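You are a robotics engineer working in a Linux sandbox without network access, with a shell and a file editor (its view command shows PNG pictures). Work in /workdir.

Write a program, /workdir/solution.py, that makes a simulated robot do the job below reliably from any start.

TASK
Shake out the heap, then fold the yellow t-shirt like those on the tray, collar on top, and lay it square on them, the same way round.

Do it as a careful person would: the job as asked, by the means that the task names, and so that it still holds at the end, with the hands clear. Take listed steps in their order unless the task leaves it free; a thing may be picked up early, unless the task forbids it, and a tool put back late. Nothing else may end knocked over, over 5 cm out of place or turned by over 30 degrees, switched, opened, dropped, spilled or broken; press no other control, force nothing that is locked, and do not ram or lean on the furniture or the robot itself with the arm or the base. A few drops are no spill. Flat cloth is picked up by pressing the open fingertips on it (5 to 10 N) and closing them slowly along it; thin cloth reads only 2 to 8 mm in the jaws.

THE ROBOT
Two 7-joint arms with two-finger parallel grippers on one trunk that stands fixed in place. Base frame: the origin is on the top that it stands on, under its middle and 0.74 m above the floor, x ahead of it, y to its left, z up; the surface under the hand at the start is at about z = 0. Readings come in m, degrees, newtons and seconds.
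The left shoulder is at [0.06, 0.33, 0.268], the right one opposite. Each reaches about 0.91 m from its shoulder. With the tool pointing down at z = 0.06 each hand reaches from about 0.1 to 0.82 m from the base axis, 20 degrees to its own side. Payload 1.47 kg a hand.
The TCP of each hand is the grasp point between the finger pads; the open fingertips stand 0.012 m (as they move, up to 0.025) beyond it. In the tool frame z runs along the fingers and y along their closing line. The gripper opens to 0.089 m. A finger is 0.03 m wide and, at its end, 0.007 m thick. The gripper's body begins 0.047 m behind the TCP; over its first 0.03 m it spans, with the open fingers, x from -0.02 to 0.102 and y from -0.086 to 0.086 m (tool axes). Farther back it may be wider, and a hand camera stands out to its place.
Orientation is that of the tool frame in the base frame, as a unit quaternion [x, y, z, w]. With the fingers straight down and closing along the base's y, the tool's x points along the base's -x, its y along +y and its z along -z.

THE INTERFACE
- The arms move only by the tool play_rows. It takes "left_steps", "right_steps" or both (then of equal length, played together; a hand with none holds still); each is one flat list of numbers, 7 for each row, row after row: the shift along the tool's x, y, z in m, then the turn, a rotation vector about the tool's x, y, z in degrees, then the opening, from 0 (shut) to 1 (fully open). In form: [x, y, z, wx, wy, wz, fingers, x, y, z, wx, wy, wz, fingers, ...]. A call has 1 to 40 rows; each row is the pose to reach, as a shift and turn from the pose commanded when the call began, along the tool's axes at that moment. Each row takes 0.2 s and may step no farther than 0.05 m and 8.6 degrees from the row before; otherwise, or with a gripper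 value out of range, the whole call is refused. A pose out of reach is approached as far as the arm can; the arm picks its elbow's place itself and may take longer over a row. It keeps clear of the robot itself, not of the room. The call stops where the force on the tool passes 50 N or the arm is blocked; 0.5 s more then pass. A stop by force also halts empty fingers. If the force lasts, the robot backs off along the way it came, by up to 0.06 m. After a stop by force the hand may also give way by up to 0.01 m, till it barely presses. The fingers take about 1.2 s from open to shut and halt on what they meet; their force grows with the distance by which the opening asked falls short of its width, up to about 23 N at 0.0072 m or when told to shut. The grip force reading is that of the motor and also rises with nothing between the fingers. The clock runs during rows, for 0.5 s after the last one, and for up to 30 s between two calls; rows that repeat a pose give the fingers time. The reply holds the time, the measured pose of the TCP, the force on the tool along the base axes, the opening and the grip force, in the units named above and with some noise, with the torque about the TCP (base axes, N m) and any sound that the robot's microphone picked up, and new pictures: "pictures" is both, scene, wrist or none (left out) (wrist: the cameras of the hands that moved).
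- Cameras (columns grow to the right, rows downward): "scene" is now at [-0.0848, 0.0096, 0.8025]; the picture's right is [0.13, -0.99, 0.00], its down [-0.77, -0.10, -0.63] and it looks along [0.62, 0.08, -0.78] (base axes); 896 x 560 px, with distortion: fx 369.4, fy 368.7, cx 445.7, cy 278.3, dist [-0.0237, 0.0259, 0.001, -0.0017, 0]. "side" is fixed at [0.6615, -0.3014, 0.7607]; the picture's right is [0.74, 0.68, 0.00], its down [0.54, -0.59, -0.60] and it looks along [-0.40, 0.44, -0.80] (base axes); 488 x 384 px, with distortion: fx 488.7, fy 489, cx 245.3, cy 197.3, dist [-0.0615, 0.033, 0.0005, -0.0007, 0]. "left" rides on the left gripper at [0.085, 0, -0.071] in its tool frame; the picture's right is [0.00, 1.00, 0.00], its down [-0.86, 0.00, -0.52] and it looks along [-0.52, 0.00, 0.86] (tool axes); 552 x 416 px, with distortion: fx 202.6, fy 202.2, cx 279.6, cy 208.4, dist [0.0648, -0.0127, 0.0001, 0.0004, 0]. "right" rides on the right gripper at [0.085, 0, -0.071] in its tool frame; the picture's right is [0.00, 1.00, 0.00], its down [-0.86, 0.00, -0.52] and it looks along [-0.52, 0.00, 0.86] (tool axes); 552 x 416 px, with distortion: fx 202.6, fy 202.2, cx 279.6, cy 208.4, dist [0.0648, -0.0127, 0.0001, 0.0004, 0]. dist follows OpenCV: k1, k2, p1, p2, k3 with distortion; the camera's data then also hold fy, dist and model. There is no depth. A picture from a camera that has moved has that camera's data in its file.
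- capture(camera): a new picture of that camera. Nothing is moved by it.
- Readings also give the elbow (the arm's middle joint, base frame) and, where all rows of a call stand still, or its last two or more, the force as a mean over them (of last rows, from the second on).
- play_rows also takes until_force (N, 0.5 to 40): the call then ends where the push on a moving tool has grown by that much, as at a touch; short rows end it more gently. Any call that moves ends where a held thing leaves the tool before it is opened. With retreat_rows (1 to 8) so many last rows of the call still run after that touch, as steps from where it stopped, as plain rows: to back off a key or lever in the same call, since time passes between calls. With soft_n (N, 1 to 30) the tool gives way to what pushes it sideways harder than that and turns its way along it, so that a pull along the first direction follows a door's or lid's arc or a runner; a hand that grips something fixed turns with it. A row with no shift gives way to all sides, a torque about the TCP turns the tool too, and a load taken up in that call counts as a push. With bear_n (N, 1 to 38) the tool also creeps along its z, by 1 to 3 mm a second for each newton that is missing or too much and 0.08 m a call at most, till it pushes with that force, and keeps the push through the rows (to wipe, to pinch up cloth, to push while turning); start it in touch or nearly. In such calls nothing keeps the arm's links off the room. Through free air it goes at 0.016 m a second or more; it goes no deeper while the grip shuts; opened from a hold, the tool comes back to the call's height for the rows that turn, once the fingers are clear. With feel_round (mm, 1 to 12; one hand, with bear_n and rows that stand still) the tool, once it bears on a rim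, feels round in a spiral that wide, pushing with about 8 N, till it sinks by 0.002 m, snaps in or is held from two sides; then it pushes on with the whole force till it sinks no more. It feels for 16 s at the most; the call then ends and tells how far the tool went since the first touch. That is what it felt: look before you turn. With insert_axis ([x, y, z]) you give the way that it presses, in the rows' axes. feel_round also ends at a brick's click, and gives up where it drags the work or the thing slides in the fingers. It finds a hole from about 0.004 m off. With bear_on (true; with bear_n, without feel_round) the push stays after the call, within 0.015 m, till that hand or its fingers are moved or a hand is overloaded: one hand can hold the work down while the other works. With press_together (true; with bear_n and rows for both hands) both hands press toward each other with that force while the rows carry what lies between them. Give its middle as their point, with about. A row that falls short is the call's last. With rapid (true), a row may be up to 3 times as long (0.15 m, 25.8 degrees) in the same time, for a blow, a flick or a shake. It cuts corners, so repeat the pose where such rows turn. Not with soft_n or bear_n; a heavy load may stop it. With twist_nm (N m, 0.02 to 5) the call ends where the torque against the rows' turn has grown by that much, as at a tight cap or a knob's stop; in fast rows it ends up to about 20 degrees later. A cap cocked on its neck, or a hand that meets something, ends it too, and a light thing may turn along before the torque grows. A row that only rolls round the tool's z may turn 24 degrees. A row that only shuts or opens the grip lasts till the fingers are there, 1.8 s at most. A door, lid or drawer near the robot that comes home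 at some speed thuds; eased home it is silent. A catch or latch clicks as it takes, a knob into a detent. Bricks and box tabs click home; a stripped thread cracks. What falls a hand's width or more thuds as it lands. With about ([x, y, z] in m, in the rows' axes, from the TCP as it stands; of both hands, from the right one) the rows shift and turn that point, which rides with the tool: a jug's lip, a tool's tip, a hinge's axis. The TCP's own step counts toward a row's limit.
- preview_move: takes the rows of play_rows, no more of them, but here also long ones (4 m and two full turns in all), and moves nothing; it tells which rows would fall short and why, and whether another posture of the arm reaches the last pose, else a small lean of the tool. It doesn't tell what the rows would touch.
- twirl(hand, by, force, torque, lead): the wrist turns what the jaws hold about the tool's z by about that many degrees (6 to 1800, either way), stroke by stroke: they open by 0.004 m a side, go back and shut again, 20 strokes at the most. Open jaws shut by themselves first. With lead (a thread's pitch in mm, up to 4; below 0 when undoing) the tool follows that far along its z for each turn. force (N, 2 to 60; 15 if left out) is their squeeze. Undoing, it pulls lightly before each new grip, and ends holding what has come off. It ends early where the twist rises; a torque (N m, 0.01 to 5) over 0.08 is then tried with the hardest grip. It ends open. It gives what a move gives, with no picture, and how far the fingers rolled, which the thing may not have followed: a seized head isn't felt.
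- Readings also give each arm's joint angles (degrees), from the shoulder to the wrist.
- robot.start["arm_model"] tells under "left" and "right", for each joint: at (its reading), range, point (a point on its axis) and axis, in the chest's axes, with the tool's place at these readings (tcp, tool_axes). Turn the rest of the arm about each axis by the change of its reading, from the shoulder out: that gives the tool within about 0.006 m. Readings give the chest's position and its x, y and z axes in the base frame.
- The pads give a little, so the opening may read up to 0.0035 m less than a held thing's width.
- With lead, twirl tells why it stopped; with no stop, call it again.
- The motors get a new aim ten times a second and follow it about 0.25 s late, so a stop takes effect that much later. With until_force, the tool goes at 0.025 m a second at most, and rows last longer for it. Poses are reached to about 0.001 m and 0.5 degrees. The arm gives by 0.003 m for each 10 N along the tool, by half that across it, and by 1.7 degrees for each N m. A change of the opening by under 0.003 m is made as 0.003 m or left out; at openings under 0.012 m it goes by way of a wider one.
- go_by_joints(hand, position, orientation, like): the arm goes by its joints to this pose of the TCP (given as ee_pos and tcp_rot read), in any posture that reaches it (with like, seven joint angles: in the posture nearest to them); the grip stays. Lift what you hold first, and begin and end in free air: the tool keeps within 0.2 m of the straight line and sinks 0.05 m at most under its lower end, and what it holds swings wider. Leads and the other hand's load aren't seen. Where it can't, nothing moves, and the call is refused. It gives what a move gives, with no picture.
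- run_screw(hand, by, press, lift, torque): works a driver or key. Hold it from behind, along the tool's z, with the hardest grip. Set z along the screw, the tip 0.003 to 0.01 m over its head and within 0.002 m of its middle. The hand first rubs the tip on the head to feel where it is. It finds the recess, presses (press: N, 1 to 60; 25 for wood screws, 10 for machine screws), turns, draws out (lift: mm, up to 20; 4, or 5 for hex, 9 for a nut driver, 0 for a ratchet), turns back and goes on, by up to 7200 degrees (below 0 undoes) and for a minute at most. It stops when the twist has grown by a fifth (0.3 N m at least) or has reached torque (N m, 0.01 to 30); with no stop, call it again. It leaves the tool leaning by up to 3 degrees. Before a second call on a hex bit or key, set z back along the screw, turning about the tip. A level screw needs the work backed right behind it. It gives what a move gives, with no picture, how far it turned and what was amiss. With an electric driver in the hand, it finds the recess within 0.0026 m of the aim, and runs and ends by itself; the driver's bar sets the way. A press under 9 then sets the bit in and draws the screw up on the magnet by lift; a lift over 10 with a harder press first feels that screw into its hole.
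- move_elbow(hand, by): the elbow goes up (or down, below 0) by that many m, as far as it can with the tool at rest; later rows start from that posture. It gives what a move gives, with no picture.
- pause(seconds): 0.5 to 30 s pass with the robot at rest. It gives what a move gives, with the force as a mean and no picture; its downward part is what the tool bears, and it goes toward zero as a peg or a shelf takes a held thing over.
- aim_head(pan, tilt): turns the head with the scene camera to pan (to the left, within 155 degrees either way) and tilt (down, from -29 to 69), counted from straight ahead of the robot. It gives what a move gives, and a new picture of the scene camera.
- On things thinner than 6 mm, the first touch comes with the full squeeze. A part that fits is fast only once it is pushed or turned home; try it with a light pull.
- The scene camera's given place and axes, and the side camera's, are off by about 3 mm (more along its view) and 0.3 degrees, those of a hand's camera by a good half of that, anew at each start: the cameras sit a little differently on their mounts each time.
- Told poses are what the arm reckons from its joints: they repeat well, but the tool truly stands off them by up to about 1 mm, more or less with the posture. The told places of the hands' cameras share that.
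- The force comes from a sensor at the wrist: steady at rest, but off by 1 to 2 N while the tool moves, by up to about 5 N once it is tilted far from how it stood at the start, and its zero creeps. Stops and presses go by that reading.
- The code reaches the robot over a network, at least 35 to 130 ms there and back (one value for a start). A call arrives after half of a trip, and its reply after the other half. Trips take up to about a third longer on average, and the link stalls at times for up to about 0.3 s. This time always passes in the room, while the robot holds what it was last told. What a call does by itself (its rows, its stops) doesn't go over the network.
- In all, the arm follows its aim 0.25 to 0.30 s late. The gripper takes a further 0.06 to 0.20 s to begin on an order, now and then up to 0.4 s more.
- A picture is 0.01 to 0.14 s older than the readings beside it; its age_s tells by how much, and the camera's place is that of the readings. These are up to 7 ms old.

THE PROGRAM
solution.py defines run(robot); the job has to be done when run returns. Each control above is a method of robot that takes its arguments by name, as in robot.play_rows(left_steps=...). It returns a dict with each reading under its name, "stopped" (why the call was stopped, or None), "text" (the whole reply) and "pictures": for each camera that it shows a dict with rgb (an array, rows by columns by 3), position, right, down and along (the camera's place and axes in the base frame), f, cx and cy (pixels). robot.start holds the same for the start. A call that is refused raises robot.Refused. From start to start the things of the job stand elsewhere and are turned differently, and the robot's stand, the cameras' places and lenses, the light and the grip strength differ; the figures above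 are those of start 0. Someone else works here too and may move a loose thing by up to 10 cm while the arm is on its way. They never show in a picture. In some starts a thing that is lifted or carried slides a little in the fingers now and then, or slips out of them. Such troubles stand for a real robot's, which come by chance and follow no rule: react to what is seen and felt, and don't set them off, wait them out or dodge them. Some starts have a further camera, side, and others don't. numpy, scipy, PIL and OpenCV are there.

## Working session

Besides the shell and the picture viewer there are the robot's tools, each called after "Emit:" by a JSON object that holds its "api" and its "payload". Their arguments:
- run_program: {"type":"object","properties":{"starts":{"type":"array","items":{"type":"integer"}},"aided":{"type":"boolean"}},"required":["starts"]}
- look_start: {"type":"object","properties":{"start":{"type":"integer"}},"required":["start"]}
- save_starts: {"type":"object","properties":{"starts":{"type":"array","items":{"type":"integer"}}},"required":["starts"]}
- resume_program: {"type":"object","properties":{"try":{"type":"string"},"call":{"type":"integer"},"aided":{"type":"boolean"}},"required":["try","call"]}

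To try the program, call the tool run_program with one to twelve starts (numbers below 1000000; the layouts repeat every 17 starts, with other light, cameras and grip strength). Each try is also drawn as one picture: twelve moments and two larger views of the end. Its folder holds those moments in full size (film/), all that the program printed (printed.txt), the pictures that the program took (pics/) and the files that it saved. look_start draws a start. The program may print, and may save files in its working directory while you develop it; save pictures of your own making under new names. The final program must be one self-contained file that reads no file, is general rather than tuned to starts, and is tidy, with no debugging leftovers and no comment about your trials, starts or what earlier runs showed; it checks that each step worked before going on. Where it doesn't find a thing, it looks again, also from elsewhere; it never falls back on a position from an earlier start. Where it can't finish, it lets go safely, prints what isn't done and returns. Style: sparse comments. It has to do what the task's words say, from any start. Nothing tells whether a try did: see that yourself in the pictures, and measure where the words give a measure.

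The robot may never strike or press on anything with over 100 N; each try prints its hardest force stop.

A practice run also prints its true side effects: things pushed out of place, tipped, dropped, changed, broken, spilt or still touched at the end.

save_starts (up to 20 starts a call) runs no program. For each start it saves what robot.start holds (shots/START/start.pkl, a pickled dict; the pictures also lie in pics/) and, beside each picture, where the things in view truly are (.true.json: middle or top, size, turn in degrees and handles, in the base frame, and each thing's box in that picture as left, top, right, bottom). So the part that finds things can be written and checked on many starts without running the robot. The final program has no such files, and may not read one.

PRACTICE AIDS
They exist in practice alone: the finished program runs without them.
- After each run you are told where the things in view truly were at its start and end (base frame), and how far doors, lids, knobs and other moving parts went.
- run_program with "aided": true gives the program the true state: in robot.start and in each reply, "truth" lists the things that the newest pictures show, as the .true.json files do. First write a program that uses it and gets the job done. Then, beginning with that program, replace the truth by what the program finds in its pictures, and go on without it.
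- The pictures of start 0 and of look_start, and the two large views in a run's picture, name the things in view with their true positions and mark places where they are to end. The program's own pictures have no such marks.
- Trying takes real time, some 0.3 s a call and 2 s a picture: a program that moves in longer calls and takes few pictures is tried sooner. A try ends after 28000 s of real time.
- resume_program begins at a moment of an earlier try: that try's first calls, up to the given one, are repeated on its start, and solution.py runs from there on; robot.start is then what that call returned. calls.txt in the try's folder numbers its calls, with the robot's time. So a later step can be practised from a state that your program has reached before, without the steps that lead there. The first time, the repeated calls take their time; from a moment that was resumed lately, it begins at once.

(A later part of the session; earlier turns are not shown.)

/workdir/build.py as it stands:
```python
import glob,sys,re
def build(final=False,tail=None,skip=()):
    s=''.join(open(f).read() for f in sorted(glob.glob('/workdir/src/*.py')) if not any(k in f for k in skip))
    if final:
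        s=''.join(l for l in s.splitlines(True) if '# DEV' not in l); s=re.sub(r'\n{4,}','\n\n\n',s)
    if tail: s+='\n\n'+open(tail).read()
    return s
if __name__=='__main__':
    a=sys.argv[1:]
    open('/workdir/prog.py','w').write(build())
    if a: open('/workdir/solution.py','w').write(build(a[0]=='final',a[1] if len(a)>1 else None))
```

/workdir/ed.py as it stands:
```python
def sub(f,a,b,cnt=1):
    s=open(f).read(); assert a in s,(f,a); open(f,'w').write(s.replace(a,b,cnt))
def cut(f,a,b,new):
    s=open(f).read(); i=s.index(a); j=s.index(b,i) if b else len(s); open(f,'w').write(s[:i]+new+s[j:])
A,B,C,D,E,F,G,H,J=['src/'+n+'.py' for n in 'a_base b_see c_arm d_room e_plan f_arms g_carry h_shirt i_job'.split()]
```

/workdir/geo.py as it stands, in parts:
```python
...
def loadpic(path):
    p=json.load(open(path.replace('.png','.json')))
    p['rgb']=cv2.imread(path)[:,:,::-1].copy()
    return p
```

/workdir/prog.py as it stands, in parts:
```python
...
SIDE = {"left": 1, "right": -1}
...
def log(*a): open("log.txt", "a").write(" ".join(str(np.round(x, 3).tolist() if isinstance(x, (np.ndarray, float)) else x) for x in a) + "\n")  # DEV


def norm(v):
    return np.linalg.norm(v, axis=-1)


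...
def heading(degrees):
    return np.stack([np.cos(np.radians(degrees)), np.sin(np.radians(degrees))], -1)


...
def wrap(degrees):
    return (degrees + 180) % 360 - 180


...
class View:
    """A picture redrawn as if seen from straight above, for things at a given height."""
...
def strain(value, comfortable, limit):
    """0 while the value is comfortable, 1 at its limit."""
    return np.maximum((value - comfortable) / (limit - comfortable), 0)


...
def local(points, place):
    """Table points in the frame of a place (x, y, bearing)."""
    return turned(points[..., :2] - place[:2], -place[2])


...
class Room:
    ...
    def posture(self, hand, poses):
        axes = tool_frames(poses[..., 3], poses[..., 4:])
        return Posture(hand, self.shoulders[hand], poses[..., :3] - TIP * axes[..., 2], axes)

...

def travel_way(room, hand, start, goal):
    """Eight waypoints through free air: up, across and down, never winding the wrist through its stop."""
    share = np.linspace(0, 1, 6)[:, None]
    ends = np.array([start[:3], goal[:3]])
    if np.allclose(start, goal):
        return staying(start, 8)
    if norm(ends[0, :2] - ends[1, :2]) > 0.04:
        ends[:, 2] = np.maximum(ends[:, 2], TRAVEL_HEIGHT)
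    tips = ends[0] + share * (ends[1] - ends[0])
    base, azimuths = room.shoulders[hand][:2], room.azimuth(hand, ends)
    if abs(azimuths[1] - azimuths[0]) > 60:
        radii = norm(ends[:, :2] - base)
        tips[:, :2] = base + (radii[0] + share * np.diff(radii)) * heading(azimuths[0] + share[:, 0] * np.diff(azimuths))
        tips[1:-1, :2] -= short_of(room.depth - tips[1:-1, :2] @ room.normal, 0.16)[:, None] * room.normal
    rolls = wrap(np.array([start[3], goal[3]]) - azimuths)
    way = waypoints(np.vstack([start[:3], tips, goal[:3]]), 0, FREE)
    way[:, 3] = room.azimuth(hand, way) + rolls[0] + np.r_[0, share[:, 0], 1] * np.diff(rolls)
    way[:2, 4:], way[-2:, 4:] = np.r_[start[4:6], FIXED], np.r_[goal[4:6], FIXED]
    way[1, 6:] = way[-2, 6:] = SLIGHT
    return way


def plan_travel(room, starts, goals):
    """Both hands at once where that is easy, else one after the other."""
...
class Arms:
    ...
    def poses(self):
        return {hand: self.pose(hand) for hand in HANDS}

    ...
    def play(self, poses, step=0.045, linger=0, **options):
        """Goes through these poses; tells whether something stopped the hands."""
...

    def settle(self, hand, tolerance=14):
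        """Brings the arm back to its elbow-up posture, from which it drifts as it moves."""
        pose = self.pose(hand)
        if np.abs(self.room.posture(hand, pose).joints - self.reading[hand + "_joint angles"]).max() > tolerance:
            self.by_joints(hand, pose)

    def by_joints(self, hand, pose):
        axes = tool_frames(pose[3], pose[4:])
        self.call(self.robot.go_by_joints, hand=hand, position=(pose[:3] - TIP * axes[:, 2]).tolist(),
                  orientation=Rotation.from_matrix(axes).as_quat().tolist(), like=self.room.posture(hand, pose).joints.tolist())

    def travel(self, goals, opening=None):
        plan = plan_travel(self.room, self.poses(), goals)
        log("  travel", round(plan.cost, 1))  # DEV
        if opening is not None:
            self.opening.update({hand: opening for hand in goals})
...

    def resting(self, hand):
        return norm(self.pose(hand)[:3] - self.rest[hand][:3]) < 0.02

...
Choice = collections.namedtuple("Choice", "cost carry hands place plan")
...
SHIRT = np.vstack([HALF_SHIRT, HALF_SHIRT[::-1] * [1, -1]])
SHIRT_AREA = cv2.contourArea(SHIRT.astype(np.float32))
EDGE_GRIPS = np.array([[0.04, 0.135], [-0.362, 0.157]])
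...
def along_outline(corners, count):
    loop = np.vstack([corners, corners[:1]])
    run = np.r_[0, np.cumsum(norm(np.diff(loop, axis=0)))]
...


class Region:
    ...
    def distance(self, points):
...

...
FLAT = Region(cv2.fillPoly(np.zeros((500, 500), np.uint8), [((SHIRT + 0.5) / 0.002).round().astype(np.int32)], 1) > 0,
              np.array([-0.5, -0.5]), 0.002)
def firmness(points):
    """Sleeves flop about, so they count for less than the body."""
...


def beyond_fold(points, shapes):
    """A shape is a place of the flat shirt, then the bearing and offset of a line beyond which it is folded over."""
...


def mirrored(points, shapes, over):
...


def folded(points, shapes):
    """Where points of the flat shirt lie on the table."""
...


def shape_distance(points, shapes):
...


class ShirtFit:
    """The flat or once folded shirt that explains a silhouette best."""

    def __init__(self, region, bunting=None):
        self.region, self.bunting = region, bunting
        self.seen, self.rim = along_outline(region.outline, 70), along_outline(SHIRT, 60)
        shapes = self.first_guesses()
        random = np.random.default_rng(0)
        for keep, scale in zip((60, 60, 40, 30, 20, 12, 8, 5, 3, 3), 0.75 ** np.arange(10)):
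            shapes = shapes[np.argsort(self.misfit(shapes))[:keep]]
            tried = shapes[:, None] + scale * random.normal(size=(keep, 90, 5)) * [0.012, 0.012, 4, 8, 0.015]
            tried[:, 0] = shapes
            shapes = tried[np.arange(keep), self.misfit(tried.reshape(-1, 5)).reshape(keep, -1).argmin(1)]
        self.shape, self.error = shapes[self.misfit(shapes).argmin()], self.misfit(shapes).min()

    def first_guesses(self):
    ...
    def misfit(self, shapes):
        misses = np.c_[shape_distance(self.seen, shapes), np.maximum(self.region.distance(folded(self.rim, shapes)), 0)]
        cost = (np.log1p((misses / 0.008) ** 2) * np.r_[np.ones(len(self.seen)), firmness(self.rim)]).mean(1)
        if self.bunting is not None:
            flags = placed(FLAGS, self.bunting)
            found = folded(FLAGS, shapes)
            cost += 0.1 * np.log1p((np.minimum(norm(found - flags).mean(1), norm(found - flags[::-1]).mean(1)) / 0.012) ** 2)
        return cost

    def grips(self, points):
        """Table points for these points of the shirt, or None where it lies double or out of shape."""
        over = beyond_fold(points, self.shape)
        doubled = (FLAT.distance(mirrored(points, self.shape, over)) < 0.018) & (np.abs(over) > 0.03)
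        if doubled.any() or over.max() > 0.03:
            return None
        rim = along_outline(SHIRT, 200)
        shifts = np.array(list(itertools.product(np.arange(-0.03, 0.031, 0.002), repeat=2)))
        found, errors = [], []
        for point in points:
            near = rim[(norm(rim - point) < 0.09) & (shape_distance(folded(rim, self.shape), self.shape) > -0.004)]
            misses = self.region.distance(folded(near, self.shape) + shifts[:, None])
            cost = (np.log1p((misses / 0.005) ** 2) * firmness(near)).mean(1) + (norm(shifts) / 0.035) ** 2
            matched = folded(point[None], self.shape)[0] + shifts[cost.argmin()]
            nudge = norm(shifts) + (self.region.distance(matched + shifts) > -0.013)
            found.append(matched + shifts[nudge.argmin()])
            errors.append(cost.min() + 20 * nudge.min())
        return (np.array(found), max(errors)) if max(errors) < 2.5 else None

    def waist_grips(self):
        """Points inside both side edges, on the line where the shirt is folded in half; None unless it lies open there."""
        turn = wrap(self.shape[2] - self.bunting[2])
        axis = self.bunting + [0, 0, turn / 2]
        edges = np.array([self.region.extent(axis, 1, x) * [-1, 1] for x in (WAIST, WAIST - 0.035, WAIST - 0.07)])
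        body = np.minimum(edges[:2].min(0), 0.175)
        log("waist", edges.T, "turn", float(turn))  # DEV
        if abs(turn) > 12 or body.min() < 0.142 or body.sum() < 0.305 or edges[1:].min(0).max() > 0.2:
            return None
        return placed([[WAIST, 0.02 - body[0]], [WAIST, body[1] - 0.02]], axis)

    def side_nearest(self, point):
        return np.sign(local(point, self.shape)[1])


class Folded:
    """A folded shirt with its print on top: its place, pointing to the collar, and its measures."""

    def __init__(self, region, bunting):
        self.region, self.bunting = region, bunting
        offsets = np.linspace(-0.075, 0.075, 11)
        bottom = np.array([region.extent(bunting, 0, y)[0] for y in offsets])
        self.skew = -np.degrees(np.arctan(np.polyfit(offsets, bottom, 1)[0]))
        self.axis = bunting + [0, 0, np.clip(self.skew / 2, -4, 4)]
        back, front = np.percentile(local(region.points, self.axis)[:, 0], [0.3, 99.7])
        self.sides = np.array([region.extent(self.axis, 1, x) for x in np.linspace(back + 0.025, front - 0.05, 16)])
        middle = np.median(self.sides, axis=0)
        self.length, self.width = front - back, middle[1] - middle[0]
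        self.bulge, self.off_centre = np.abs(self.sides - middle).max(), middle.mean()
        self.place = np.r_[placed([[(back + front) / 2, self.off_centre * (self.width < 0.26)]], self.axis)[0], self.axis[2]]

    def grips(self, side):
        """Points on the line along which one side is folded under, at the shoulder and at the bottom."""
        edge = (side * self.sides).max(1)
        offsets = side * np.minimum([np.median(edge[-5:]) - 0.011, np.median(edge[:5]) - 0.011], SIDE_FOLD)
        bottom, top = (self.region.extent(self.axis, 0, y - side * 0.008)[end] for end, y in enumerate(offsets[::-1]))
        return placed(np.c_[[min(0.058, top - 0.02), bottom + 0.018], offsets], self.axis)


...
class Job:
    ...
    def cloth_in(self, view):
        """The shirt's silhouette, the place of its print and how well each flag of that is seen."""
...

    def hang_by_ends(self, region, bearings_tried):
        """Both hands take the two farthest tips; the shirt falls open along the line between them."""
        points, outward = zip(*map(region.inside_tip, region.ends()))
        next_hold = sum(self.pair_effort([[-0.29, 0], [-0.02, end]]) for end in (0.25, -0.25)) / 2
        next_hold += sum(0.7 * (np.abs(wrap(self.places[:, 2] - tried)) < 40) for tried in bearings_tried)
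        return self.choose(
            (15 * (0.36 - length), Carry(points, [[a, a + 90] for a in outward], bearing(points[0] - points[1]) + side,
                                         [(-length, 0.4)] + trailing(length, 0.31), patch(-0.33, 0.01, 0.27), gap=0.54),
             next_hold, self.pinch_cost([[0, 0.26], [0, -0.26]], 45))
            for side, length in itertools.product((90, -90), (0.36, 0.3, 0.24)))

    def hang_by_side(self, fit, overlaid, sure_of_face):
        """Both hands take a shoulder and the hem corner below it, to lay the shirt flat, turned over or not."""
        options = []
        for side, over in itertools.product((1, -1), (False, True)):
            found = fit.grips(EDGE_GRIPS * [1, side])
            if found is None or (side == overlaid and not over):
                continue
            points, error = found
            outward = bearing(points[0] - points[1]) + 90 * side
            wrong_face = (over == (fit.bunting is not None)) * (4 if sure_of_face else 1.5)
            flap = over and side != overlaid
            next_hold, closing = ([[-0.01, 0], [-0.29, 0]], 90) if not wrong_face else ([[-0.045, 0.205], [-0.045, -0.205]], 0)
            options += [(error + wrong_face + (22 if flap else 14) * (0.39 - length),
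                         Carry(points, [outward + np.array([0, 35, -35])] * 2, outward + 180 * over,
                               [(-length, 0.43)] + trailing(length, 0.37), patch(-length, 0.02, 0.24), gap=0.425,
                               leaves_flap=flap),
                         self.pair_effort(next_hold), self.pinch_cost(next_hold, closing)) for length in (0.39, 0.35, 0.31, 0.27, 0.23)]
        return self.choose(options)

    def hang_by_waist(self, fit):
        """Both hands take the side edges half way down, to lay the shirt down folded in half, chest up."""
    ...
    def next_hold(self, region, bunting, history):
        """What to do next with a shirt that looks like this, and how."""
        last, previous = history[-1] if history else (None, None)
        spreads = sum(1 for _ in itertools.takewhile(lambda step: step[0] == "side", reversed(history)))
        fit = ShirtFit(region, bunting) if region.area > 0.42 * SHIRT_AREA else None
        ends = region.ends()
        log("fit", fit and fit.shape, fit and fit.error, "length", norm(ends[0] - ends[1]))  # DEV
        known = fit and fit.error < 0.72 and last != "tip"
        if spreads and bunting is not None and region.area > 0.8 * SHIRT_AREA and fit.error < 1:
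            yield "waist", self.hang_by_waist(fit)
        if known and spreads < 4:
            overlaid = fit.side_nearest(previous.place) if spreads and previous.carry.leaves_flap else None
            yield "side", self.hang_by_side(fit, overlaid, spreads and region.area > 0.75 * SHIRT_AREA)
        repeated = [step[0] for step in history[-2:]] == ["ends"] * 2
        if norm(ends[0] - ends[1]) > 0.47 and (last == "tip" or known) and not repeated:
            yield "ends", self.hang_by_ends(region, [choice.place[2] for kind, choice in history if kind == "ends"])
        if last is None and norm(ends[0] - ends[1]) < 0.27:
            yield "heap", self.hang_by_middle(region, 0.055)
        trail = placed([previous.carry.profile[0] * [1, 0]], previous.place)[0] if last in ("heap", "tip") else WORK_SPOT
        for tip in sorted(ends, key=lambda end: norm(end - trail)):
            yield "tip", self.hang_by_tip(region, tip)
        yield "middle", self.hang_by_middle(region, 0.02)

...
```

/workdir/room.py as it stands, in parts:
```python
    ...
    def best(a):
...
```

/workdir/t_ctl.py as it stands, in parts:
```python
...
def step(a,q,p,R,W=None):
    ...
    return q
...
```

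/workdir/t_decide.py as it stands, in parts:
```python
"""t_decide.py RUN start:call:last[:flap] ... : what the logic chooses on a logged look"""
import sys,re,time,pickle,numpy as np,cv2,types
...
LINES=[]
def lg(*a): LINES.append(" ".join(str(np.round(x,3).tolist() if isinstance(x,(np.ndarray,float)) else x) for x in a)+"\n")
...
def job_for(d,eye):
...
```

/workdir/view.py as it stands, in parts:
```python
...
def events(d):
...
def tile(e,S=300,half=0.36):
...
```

View /workdir/pics/t.png

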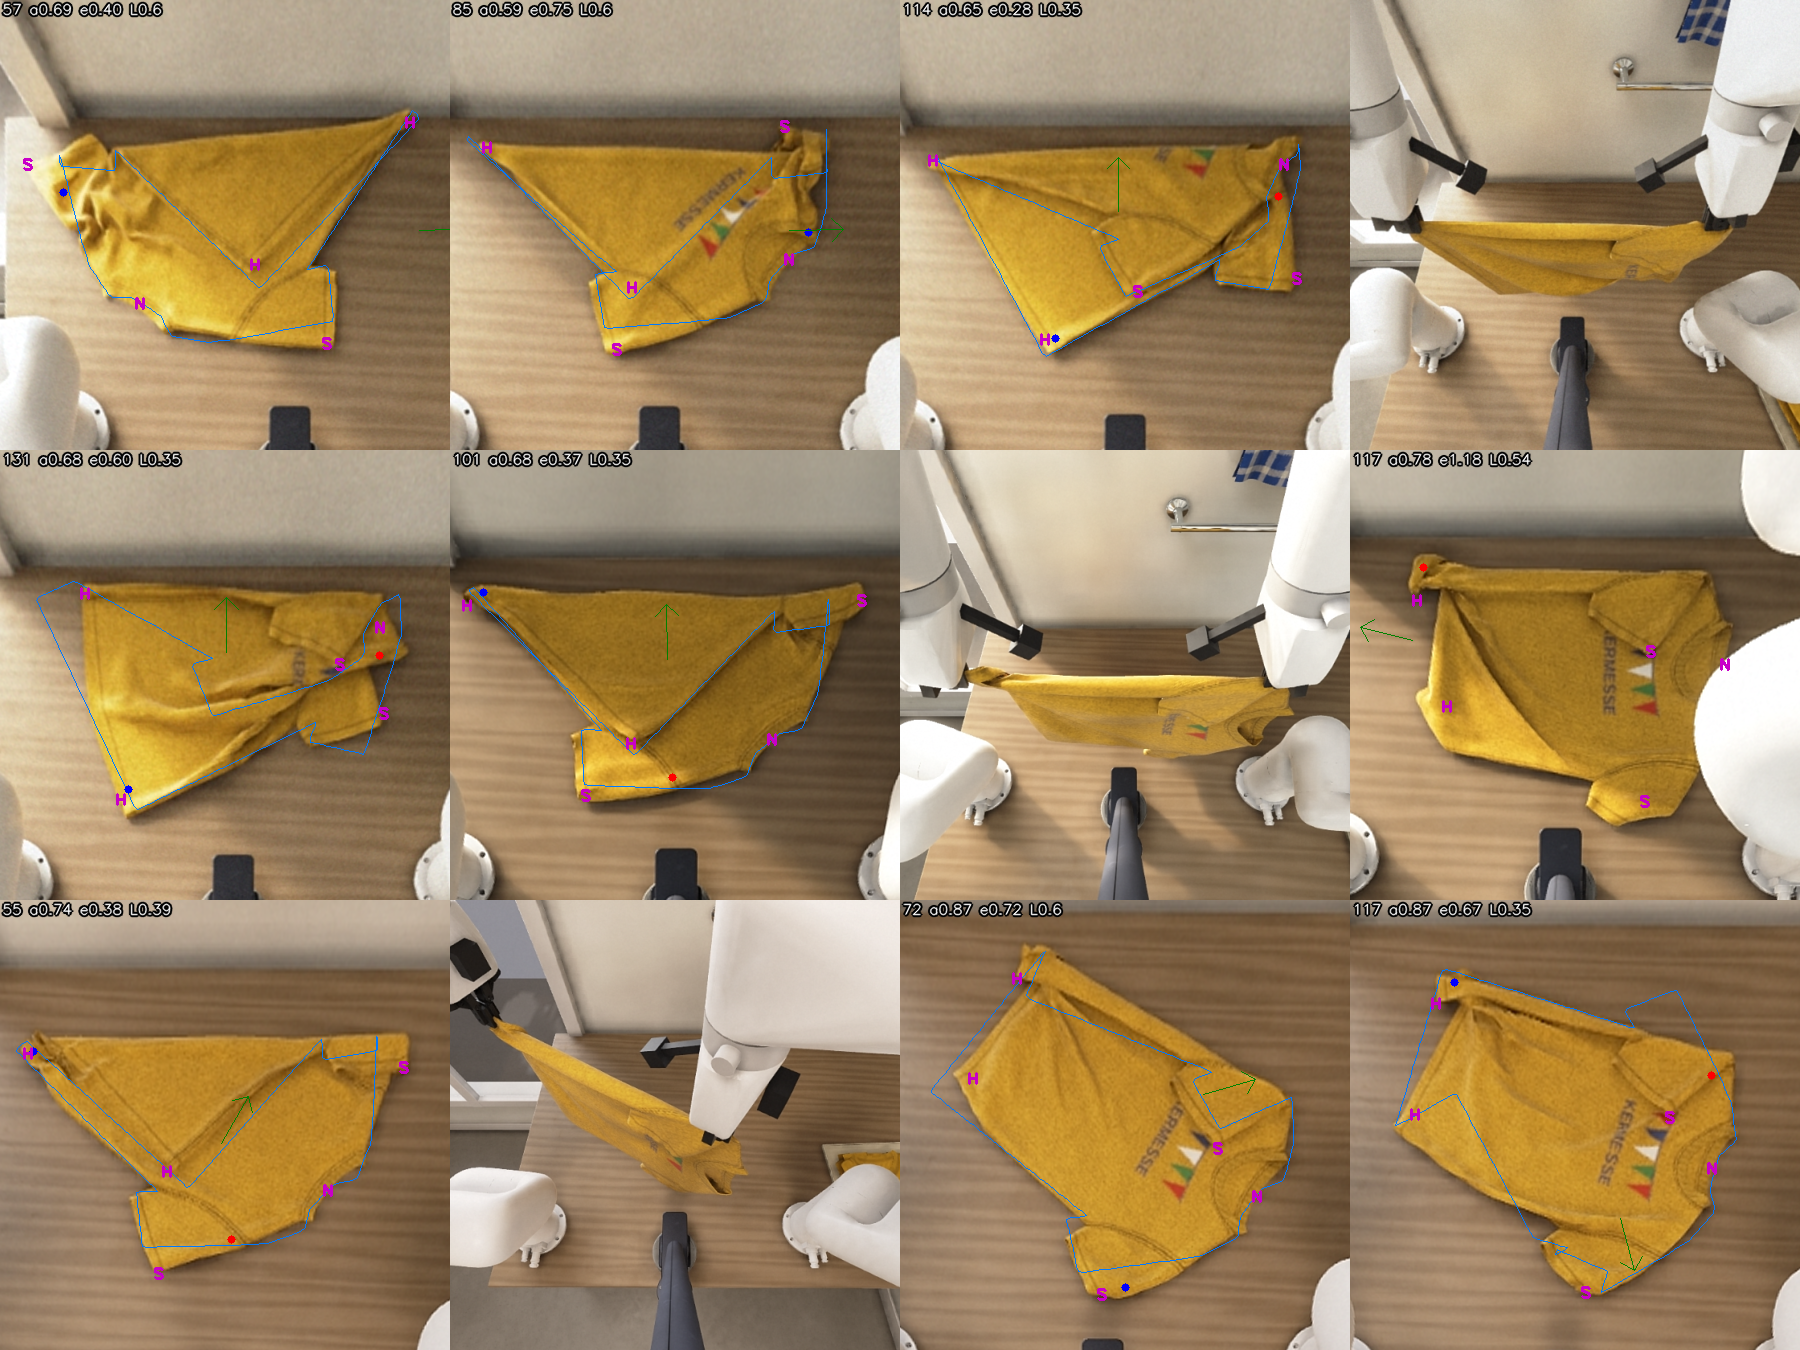

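```bash
cd /workdir; grep -n 'stopped\|short\|setback' runs/022_start8/log.txt | grep -v 'changed by as much' | cut -c1-420; echo; n=$(grep -n '^step side' runs/022_start8/log.txt | head -1 | cut -d: -f1); sed -n "$n,$((n+48))p" runs/022_start8/log.txt | cut -c1-200
```

```text
214:    r 356.1 [0.252, -0.395, 0.257] [-17, -47, -33] F [0.1, -0.5, 0.0] w 0.032 [110, 41, -110, 132, -6, 104, -3] stopped (right hand): the force on the tool passed its limit at 50 N (the readings are fro
307:    r 504.3 [0.235, -0.36, 0.251] [-5, -61, -38] F [0.3, -0.7, 0.0] w 0.054 [89, 7, -74, 127, -16, 120, 17] stopped (right hand): the arm was blocked; the commanded pose is now the measured one

step side
carry ('right', 'left') from [[0.203, 0.005], [0.473, 0.282]] to [0.456, 0.013, 0.5] travel -0.35 cost 6.139 12.759
  travel 3.1
    l 318.2 [0.474, 0.281, 0.079] [-134, 17, 17] F [0.0, 0.8, 0.0] w 0.038 [15, -4, -2, 148, -44, 30, -83] 
    r 318.2 [0.203, 0.005, 0.079] [45, 0, 0] F [-0.2, 0.4, 0.5] w 0.038 [-1, -21, 69, 147, 29, 44, 0] 
    r 320.4 [0.203, 0.005, 0.079] [45, 0, 0] F [-0.1, 0.3, 0.4] w 0.038 [64, -8, 2, 149, 1, 39, 21] 
  picture scene [('yellow', [[0.454, 0.306, 0.013], [0.252, 0.065, 0.011], [0.461, -0.273, 0.009], [0.175, 0.131, 0.001]], [0.257, -0.142, 0.002], 0.6, 0.026, [0.366, 0.008, 0.006], None)]
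  new cloth 0.0
    l 321.6 [0.473, 0.282, 0.009] [-134, 17, 18] F [0.0, 0.4, 0.3] w 0.038 [14, 10, -3, 146, -63, 22, -65] 
    r 321.6 [0.203, 0.005, 0.009] [46, 0, 0] F [0.0, 0.6, 0.6] w 0.038 [64, 4, 3, 151, 0, 25, 21] 
    l 329.1 [0.475, 0.283, 0.007] [-134, 17, 17] F [0.0, 1.1, 5.1] w 0.004 [14, 10, -4, 146, -63, 22, -65] 
    r 329.1 [0.204, 0.006, 0.003] [46, 0, 0] F [0.3, -0.4, 7.1] w 0.005 [63, 5, 3, 151, -1, 24, 22] 
    l 334.8 [0.105, 0.203, 0.429] [-90, 0, 12] F [0.1, -0.1, -0.6] w 0.004 [18, -55, 21, 114, 8, 126, -56] 
    r 334.8 [0.107, -0.183, 0.428] [91, 0, -12] F [-0.1, 0.9, -0.7] w 0.004 [81, -43, -1, 113, -4, 122, -13] 
    l 336.6 [0.105, 0.222, 0.428] [-90, 0, 12] F [-0.1, -1.6, -0.7] w 0.004 [19, -56, 18, 115, 6, 126, -58] stopped in row 2 (left hand): the force on the tool changed by as much as was asked; the c
    r 336.6 [0.106, -0.201, 0.428] [91, 0, -12] F [0.0, 2.3, -0.8] w 0.004 [82, -46, -2, 114, -4, 124, -12] stopped in row 2 (left hand): the force on the tool changed by as much as was asked; the c
    l 337.5 [0.105, 0.216, 0.429] [-90, 0, 12] F [0.0, -0.6, -0.5] w 0.004 [19, -56, 19, 114, 6, 126, -57] 
    r 337.5 [0.107, -0.197, 0.428] [91, 0, -12] F [0.1, 1.2, -0.6] w 0.004 [82, -45, -2, 114, -4, 123, -12] 
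    l 339.9 [0.105, 0.216, 0.429] [-90, 0, 12] F [-0.2, -0.2, -0.6] w 0.004 [19, -56, 19, 114, 6, 126, -57] 
    r 339.9 [0.107, -0.196, 0.428] [91, 0, -12] F [-0.2, 1.3, -0.9] w 0.004 [81, -45, -2, 114, -4, 123, -13] 
  picture scene [('yellow', [[0.103, 0.216, 0.419], [0.181, 0.175, 0.177], [0.13, -0.133, 0.038], [0.093, -0.141, 0.325]], [0.101, -0.24, 0.3], 0.13, 0.455, [0.111, -0.027, 0.288], None)]
    l 345.0 [0.454, 0.219, 0.014] [-90, 8, 8] F [0.0, -0.4, 0.0] w 0.004 [1, 9, 17, 145, -32, 25, -43] 
    r 345.0 [0.458, -0.193, 0.015] [91, 8, -9] F [-0.3, 1.4, 0.0] w 0.004 [80, 17, -54, 144, 6, 23, -69] 
    l 346.3 [0.454, 0.219, 0.014] [-90, 8, 8] F [-0.1, 0.2, -0.1] w 0.031 [1, 8, 17, 145, -32, 25, -43] 
    r 346.3 [0.458, -0.193, 0.015] [91, 9, -8] F [-0.2, 0.6, -0.3] w 0.032 [80, 17, -54, 144, 6, 22, -70] 
    l 348.2 [0.455, 0.219, 0.084] [-90, 21, 12] F [0.0, 0.1, -0.2] w 0.031 [3, -7, 18, 152, -41, 26, -32] 
    r 348.2 [0.458, -0.192, 0.083] [91, 21, -12] F [-0.4, 0.4, -0.9] w 0.032 [132, 17, -104, 151, -11, 21, -52] 
  travel 2.5
    l 353.7 [0.266, 0.367, 0.279] [10, 0, 0] F [0.0, 0.4, -0.2] w 0.031 [-9, -56, -1, 146, -1, 89, 1] 
    r 353.7 [0.267, -0.367, 0.281] [-10, 0, 0] F [-0.2, 0.1, 0.2] w 0.032 [132, 61, -159, 145, 18, 94, -26] 
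    r 356.1 [0.252, -0.395, 0.257] [-17, -47, -33] F [0.1, -0.5, 0.0] w 0.032 [110, 41, -110, 132, -6, 104, -3] stopped (right hand): the force on the tool passed its limit at 50 N (the readings are f
  picture scene [('yellow', [[0.432, 0.21, 0.014], [0.276, 0.166, 0.002], [0.136, -0.125, 0.001], [0.356, -0.134, 0.005]], [0.338, -0.242, 0.002], 0.72, 0.037, [0.332, -0.023, 0.007], None)]
cloth [0.322, -0.023] area 0.784 bunting [0.329, -0.122, 280.964] [0.01899999938905239, 0.718999981880188, 1.1440000534057617, 1.0980000495910645, 1.121999979019165]
fit [0.327, -0.123, 277.601, 210.19, 0.07] 1.187 length 0.5303772
step tip
carry ('right',) from [[0.48, 0.2]] to [0.393, 0.293, 75.5] travel -0.54 cost 1.958 13.063
  travel 415.2
    r 366.9 [0.478, 0.201, 0.114] [130, 27, -4] F [-0.2, 0.4, -0.8] w 0.038 [99, 54, -57, 85, 23, 49, -83] 
    r 367.8 [0.48, 0.201, 0.078] [130, 22, -8] F [-1.0, 0.9, -0.9] w 0.038 [94, 59, -54, 77, 25, 57, -84] 
    r 369.8 [0.48, 0.201, 0.078] [130, 23, -8] F [-0.3, 0.3, -0.9] w 0.038 [59, 45, 1, 76, -29, 58, -55] 
  picture scene [('yellow', [[0.433, 0.209, 0.011], [0.276, 0.166, 0.002], [0.136, -0.125, 0.001], [0.356, -0.134, 0.005]], [0.338, -0.242, 0.002], 0.72, 0.036, [0.332, -0.023, 0.007], None)]
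  new cloth 0.0
    r 371.0 [0.48, 0.2, 0.01] [130, 15, -18] F [0.3, 0.9, 1.3] w 0.038 [59, 66, 2, 49, -25, 76, -62] 
    r 373.5 [0.481, 0.2, 0.009] [130, 15, -18] F [-0.8, 0.3, 6.8] w 0.002 [59, 65, 2, 50, -25, 75, -62] 
    r 379.8 [0.258, -0.227, 0.559] [105, 0, 0] F [0.0, 0.3, -0.5] w 0.002 [51, -25, -11, 76, -6, 129, -68] 
    r 382.9 [0.258, -0.227, 0.559] [105, 0, 0] F [-0.3, 0.2, -0.4] w 0.002 [51, -25, -11, 76, -6, 129, -68] 
  picture scene [('yellow', [[0.257, -0.195, 0.542], [0.258, -0.149, 0.25], [0.263, -0.306, 0.01], [0.275, -0.189, 0.158]], [0.217, -0.204, 0.048], 0.1, 0.567, [0.253, -0.213, 0.23], None)]
    r 390.0 [0.393, 0.292, 0.014] [139, 8, 9] F [-0.4, 0.0, 0.7] w 0.002 [64, 50, -2, 78, -2, 40, -75] 
    r 391.5 [0.393, 0.292, 0.013] [139, 8, 9] F [-0.1, 0.2, 0.5] w 0.031 [64, 50, -2, 78, -2, 40, -75] 
```

```bash
cd /workdir; cat kin.py | head -40; python3 - <<'EOF'
import re,glob,numpy as np
for f in sorted(glob.glob('runs/02[12]*/log.txt')):
    last={}; out=[]
    for l in open(f):
        m=re.match(r'    ([lr]) (\S+) (\[.*?\]) (\[.*?\]) F .* w \S+ (\[.*?\])',l)
        if m:
            h=m.group(1); p=np.array(eval(m.group(3))); j=np.array(eval(m.group(5)))
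            if h in last and np.linalg.norm(p-last[h][0])<0.04 and np.abs(j-last[h][1]).max()>55 and float(m.group(2))>25: out.append(f"{h}{m.group(2)} z{p[2]:.2f} {last[h][1][:3].tolist()}->{j[:3].tolist()}")
            last[h]=(p,j)
    print(f.split('/')[1],' | '.join(out))
EOF
```

```text
import numpy as np,pickle
from scipy.spatial.transform import Rotation as Rot
def rodr(a,t):
    K=np.array([[0,-a[2],a[1]],[a[2],0,-a[0]],[-a[1],a[0],0]])
    return np.eye(3)+np.sin(t)*K+(1-np.cos(t))*K@K
class Arm:
    def __init__(s,m,chest=(0,0,0.268)):
        s.q0=np.array(m['at']); s.rng=np.array(m['range']); s.P=np.array(m['point'])+chest; s.A=np.array(m['axis']); s.A/=np.linalg.norm(s.A,axis=1)[:,None]
        s.tcp=np.array(m['tcp'])+chest; s.R=Rot.from_matrix(np.array(m['tool_axes']).T).as_matrix()
    def fk(s,q):
        R=np.eye(3); t=np.zeros(3); P=[];A=[]
        for i in range(7):
            P.append(R@s.P[i]+t); A.append(R@s.A[i])
            r=rodr(s.A[i],np.radians(q[i]-s.q0[i]))
            t=R@(s.P[i]-r@s.P[i])+t; R=R@r
        return R@s.tcp+t,R@s.R,np.array(P),np.array(A)
if __name__=='__main__':
    np.set_printoptions(precision=4,suppress=True)
    d=pickle.load(open('shots/0/start.pkl','rb'))
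    for h in ('left','right'):
        a=Arm(d['arm_model'][h])
        for q in ([0]*7,[0,0,0,90,0,90,0],[0,20,0,120,0,50,0]):
            print(h,q,*a.fk(q),sep='\n')
021_start0 
021_start1 
021_start10 
021_start13 
021_start14 
021_start16 
021_start2 
021_start3 
021_start4 
021_start5 r154.6 z0.08 [9, -6, 63]->[66, -3, 5]
021_start6 
021_start8 
022_start0 
022_start1 
022_start10 
022_start13 
022_start14 
022_start16 r26.1 z0.33 [-52, -70, -26]->[-110, -56, -2] | r31.6 z0.28 [-67, -69, 29]->[-10, -55, 0]
022_start2 
022_start4 l277.4 z0.08 [-52, -20, 117]->[66, 9, 1]
022_start5 
022_start8 r320.4 z0.08 [-1, -21, 69]->[64, -8, 2] | r510.8 z0.28 [66, -79, -33]->[-10, -55, 0]
```

```bash
cd /workdir; python3 - <<'EOF'
from ed import *
cut(F,'    def settle','    def by_joints','''    def settle(self, hand, tolerance=14):
        """Brings the arm back to its elbow-up posture, from which it drifts as it moves."""
        pose, joints = self.pose(hand), np.array(self.reading[hand + "_joint angles"])
        if abs(joints[2]) > 80 and abs(joints[1]) > 25:
            # A shoulder that has turned over is unwound with the upper arm upright, where the hand swings least.
            azimuth = -40 * SIDE[hand]
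            upright = np.r_[self.room.shoulders[hand][:2] + 0.4 * heading(azimuth), 0.22, azimuth, 0, 0]
            if self.glide({hand: upright}, only_if_clear=True):
                self.by_joints(hand, upright)
                self.glide({hand: pose})
                joints = self.reading[hand + "_joint angles"]
        if np.abs(self.room.posture(hand, pose).joints - joints).max() > tolerance:
            self.by_joints(hand, pose)

''')
cut(F,'    def travel','    def resting(','''    def glide(self, goals, only_if_clear=False):
        plan = plan_travel(self.room, self.poses(), goals)
        log("  travel", round(plan.cost, 1))  # DEV
        if plan.feasible or not only_if_clear:
            self.play({hand: plan.poses[hand][1:] for hand in goals})
        return plan.feasible

    def travel(self, goals, opening=None):
        if opening is not None:
            self.opening.update({hand: opening for hand in goals})
        self.glide(goals)
        for hand in goals:
            self.settle(hand)

''')
sub(H,'''    """The flat or once folded shirt that explains a silhouette best."""

    def __init__(self, region, bunting=None):
        self.region, self.bunting = region, bunting''','''    """The flat or once folded shirt that explains a silhouette best.

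    After the shirt was laid by one side, the bearings of its collar and of that side are known.
    """

    def __init__(self, region, bunting=None, bearings=None):
        self.region, self.bunting, self.bearings = region, bunting, bearings''')
sub(H,'''/ 0.012) ** 2)
        return cost
''','''/ 0.012) ** 2)
        if self.bearings is not None:
            turns = np.abs(wrap(np.c_[shapes[:, 2], shapes[:, 2] + shapes[:, 3]] - self.bearings))
            cost += (strain(turns, 15, 35) ** 2).sum(1)
        return cost
''')
cut(H,'    def grips(self, points):','    def waist_grips','''    def side_grips(self, side):
        """Where to take a shoulder and the hem corner below it, and how doubtful that is; None where they lie double."""
        points = EDGE_GRIPS * [1, side]
        over = beyond_fold(points, self.shape)
        doubled = (FLAT.distance(mirrored(points, self.shape, over)) < 0.018) & (np.abs(over) > 0.03)
        if doubled.any() or over.max() > 0.03:
            return None
        grips, errors = map(np.array, zip(*map(self.match, points)))
        if self.bearings is not None and over[1] < -0.1:
            outward = heading(self.shape[2] + 135 * side)
            corner = self.region.outline[(self.region.outline @ outward).argmax()]
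            errors[1] = (norm(corner - 0.022 * outward - grips[1]) / 0.07) ** 2
            grips[1] = corner - 0.022 * outward
        return (grips, errors.max()) if errors.max() < 2.5 else None

    def match(self, point):
        """Where a point of the shirt lies, going by the outline around it, and how badly that fits."""
        rim = along_outline(SHIRT, 200)
        shifts = np.array(list(itertools.product(np.arange(-0.03, 0.031, 0.002), repeat=2)))
        near = rim[(norm(rim - point) < 0.09) & (shape_distance(folded(rim, self.shape), self.shape) > -0.004)]
        if not len(near):
            return point, np.inf
        misses = self.region.distance(folded(near, self.shape) + shifts[:, None])
        cost = (np.log1p((misses / 0.005) ** 2) * firmness(near)).mean(1) + (norm(shifts) / 0.035) ** 2
        matched = folded(point[None], self.shape)[0] + shifts[cost.argmin()]
        nudge = norm(shifts) + (self.region.distance(matched + shifts) > -0.013)
        return matched + shifts[nudge.argmin()], cost.min() + 20 * nudge.min()

''')
cut(H,'    def side_nearest','\n\nclass Folded','''    def diagonal(self):
        """The outline's points at a sleeve and at the opposite hem corner."""
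        pairs = folded(np.array([SHIRT[4], SHIRT[8], SHIRT[11], SHIRT[7]]), self.shape).reshape(2, 2, 2)
        pair = pairs[norm(pairs[:, 0] - pairs[:, 1]).argmax()]
        tips = []
        for point, other in (pair, pair[::-1]):
            outline = self.region.outline
            tips.append(outline[(norm(outline - other) - 3 * np.maximum(norm(outline - point), 0.07)).argmax()])
        return np.array(tips)
''')
sub(J,'''    def hang_by_ends(self, region, bearings_tried):
        """Both hands take the two farthest tips; the shirt falls open along the line between them."""
        points, outward = zip(*map(region.inside_tip, region.ends()))''','''    def hang_by_ends(self, region, ends, bearings_tried):
        """Both hands take two far tips; the shirt falls open along the line between them."""
        points, outward = zip(*map(region.inside_tip, ends))''')
cut(J,'    def hang_by_side','            points, error = found','''    def hang_by_side(self, fit, previous, sure_of_face):
        """Both hands take a shoulder and the hem corner below it, to lay the shirt flat, turned over or not."""
        options = []
        held = previous and np.sign(local(previous.place, fit.shape)[1])
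        overlaid = held if previous and previous.carry.leaves_flap else None
        for side, over in itertools.product((1, -1), (False, True)):
            found = fit.side_grips(side)
            if found is None or (side == overlaid and not over):
                continue
''')
sub(J,'(4 if sure_of_face else 1.5)','(6 if sure_of_face else 1.5)')
sub(J,'options += [(error + wrong_face + ','options += [(error + wrong_face + 2 * (side == held) + ')
cut(J,'''        fit = ShirtFit(region, bunting) if''','        if last is None and','''        bearings = previous.place[2] + np.array([90 * previous.carry.sides[0], 0]) if spreads else None
        fit = ShirtFit(region, bunting, bearings) if region.area > 0.42 * SHIRT_AREA else None
        ends = region.ends()
        log("fit", fit and fit.shape, fit and fit.error, "length", norm(ends[0] - ends[1]))  # DEV
        known = fit and fit.error < (1.25 if spreads else 0.85) and last != "tip"
        if known and spreads and bunting is not None and region.area > 0.8 * SHIRT_AREA and fit.error < 0.8:
            yield "waist", self.hang_by_waist(fit)
        if known and spreads < 4:
            yield "side", self.hang_by_side(fit, previous if spreads else None, spreads and region.area > 0.75 * SHIRT_AREA)
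        repeated = [step[0] for step in history[-2:]] == ["ends"] * 2
        if norm(ends[0] - ends[1]) > 0.47 and (last == "tip" or known) and not repeated:
            yield "ends", self.hang_by_ends(region, fit.diagonal() if known else ends,
                                            [choice.place[2] for kind, choice in history if kind == "ends"])
''')
sub(J,'if last is None and norm(ends[0] - ends[1]) < 0.27:','if last is None and region.area < 0.25 * SHIRT_AREA:')
s=open('t_decide.py').read()
s=s[:s.index("if __name__")]+'''def decide(run,n,call):
    d=f'runs/{run}_start{n}'; ev=events(d); k=[i for i,e in enumerate(ev) if e['n']==call][0]
    p=loadpic(ev[k]['f']); p={x:np.array(v) if isinstance(v,list) else v for x,v in p.items()}; j=job_for(d,p['position']); del LINES[:]
    L=[l for e in ev[:k] for l in e['l']]; j.room.tray=np.array(eval(re.findall(r'^(?:tray|rim) (\\[.*?\\])',''.join(L),re.M)[-1]))
    region,b,fl=j.cloth_in(View(p,(0.35,-0.15),0.65,0.004,0.0025)); b=b if fl.mean()>0.55 else None
    prev=[l for l in L if l.startswith('carry')][-1]; last=[l for l in L if l.startswith('step')][-1].split()[1]; pl=np.array(eval(re.search(r'to (\\[.*?\\])',prev).group(1)))
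    y=[t for t in eval(ev[k]['l'][0].split(' ',4)[4]) if t[0]=='yellow'][0]
    flap=max(s[2] for s in y[1][2:] if local(np.array(s),pl)[0]>-0.16)>0.004 if last=='side' and any(local(np.array(s),pl)[0]>-0.16 for s in y[1][2:]) else False
    c=types.SimpleNamespace(leaves_flap=flap,sides=[np.sign(local(np.array(y[2]),pl)[1])],profile=np.array([[float(prev.split('travel ')[1].split()[0]),0]]))
    t=time.time(); kind,ch=next((s for s in j.next_hold(region,b,[(last,Choice(0,c,None,pl,None))]) if s[1]),(None,None))
    if ch: lg("carry",ch.hands,"from",ch.carry.points,"to",ch.place,"travel",ch.carry.profile[0,0])
    o=tile({'f':ev[k]['f'],'l':LINES,'n':n+':'+call},300); cv2.putText(o,f"{last}>{kind}{'F' if ch and ch.carry.leaves_flap else ''} {ch and round(ch.cost,1)}",(2,295),0,0.55,(0,0,255),2); return o
if __name__=='__main__':
    T=[]
    for a in sys.argv[1:]:
        run,n,call=a.split(':')
        if call.isdigit(): T.append(decide(run,n,call)); continue
        ev=events(f'runs/{run}_start{n}'); last=None
        for e in ev:
            if last==call and 'scene' in e['f'] and any(l.startswith('cloth') for l in e['l']): T.append(decide(run,n,e['n']))
            last=([l.split()[1] for l in e['l'] if l.startswith('step')] or [last])[-1]
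    T+=[T[0]*0]*(-len(T)%6); cv2.imwrite('pics/t.png',np.vstack([np.hstack(T[i:i+6]) for i in range(0,len(T),6)]))
'''
open('t_decide.py','w').write(s)
EOF
python3 build.py; time python3 t_decide.py 022:{0,1,2,4,5,8,10,13,14,16}:side 022:8:56 022:16:57 022:16:85
```

```text
real	1m45.601s
user	1m39.272s
sys	0m6.767s
```

View /workdir/pics/t.png

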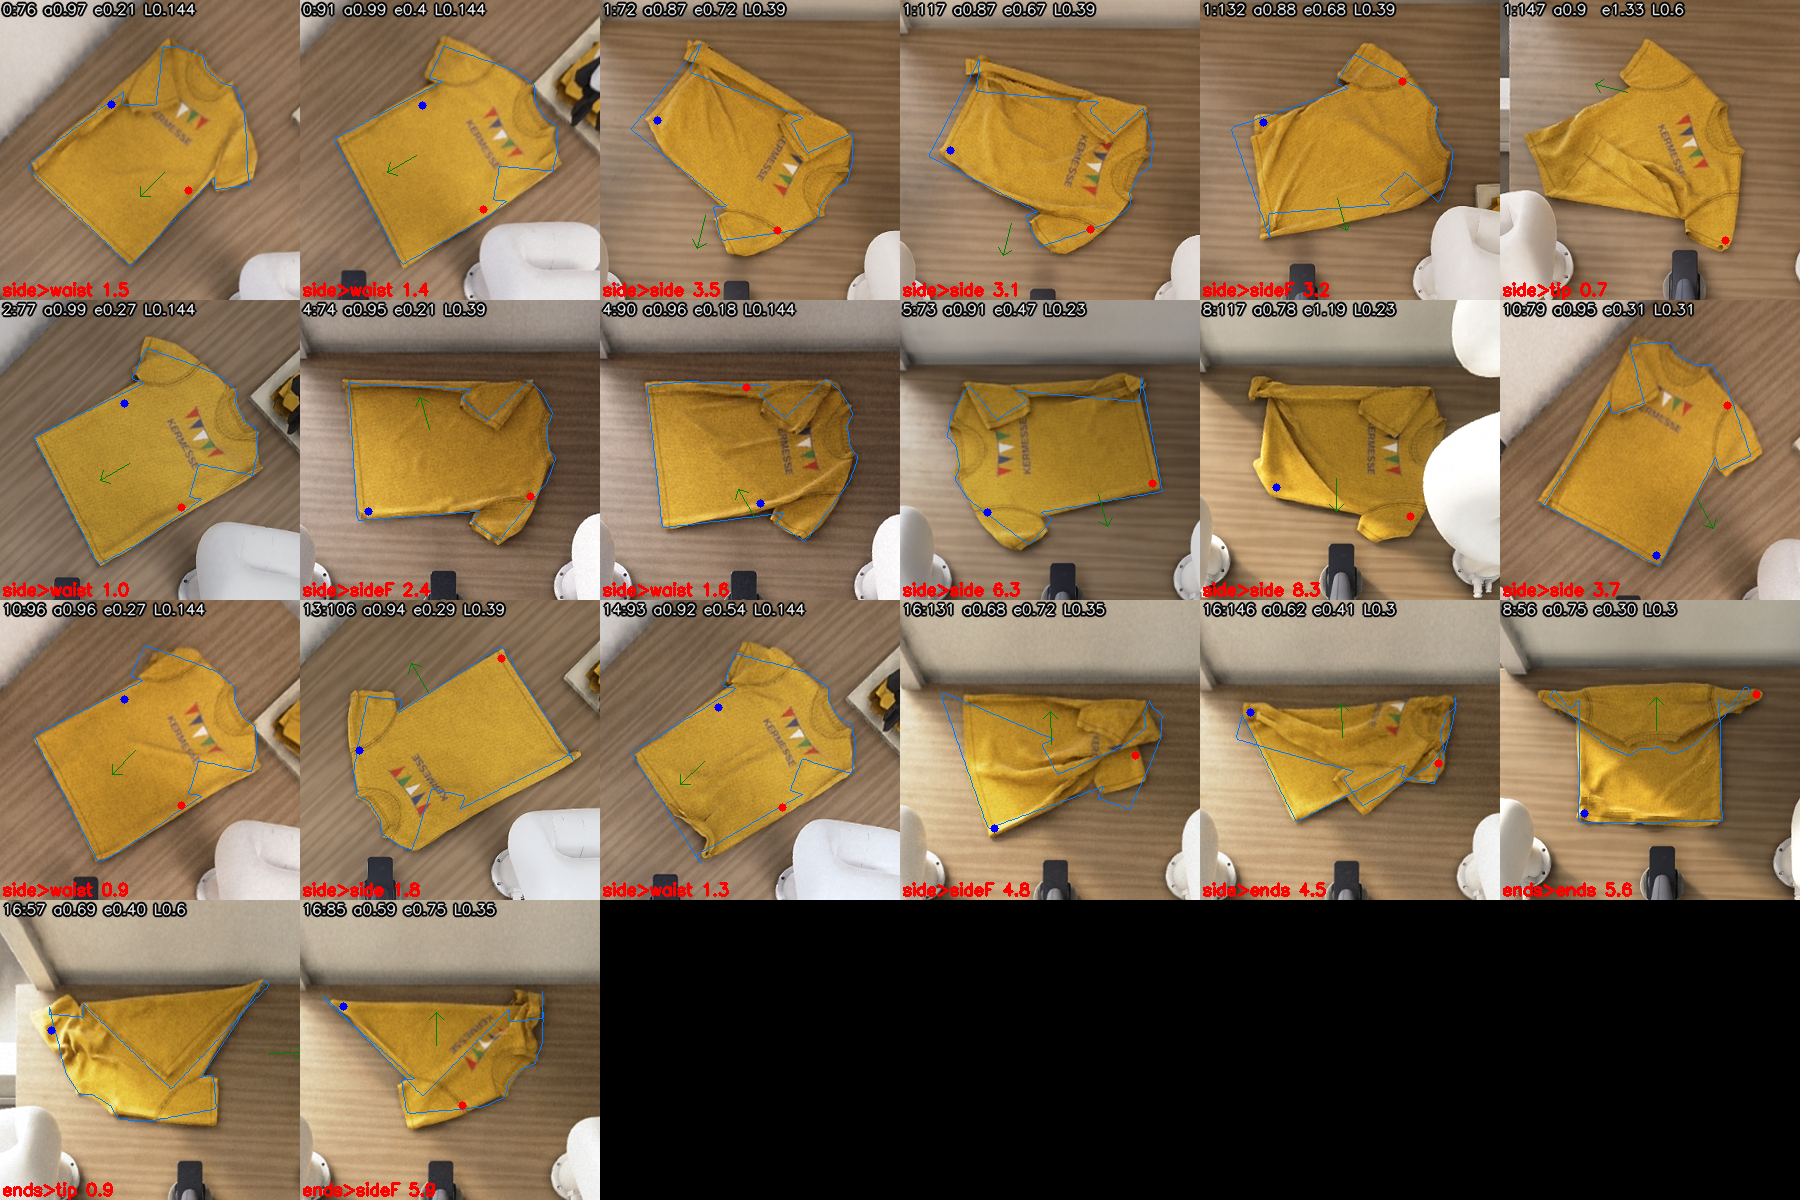

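```bash
cd /workdir; python3 - <<'EOF'
import t_decide as T
for a in '0:76 0:91 1:72 1:117 2:77 4:90 5:73 10:79 10:96 13:106 14:93'.split():
    T.decide('022',*a.split(':')); print(a,*[l.strip() for l in T.LINES if l.startswith('waist')])
EOF
```

```text
0:76 waist [[0.18, 0.182, 0.184], [0.143, 0.142, 0.144]] turn 9.053
0:91 waist [[0.155, 0.155, 0.155], [0.191, 0.193, 0.193]] turn -3.4
1:72 waist [[0.161, 0.157, 0.15], [0.142, 0.14, 0.138]] turn -12.401
1:117 waist [[0.154, 0.157, 0.155], [0.153, 0.148, 0.146]] turn -7.927
2:77 waist [[0.148, 0.148, 0.152], [0.189, 0.187, 0.186]] turn -4.164
4:90 waist [[0.151, 0.154, 0.157], [0.169, 0.173, 0.175]] turn -1.376
5:73 waist [[0.14, 0.138, 0.136], [0.173, 0.17, 0.165]] turn 5.905
10:79 waist [[0.195, 0.197, 0.2], [0.13, 0.124, 0.122]] turn 13.269
10:96 waist [[0.153, 0.156, 0.158], [0.18, 0.181, 0.181]] turn -1.964
13:106 waist [[0.172, 0.171, 0.17], [0.139, 0.142, 0.145]] turn -2.447
14:93 waist [[0.148, 0.148, 0.147], [0.183, 0.182, 0.179]] turn -0.299
```

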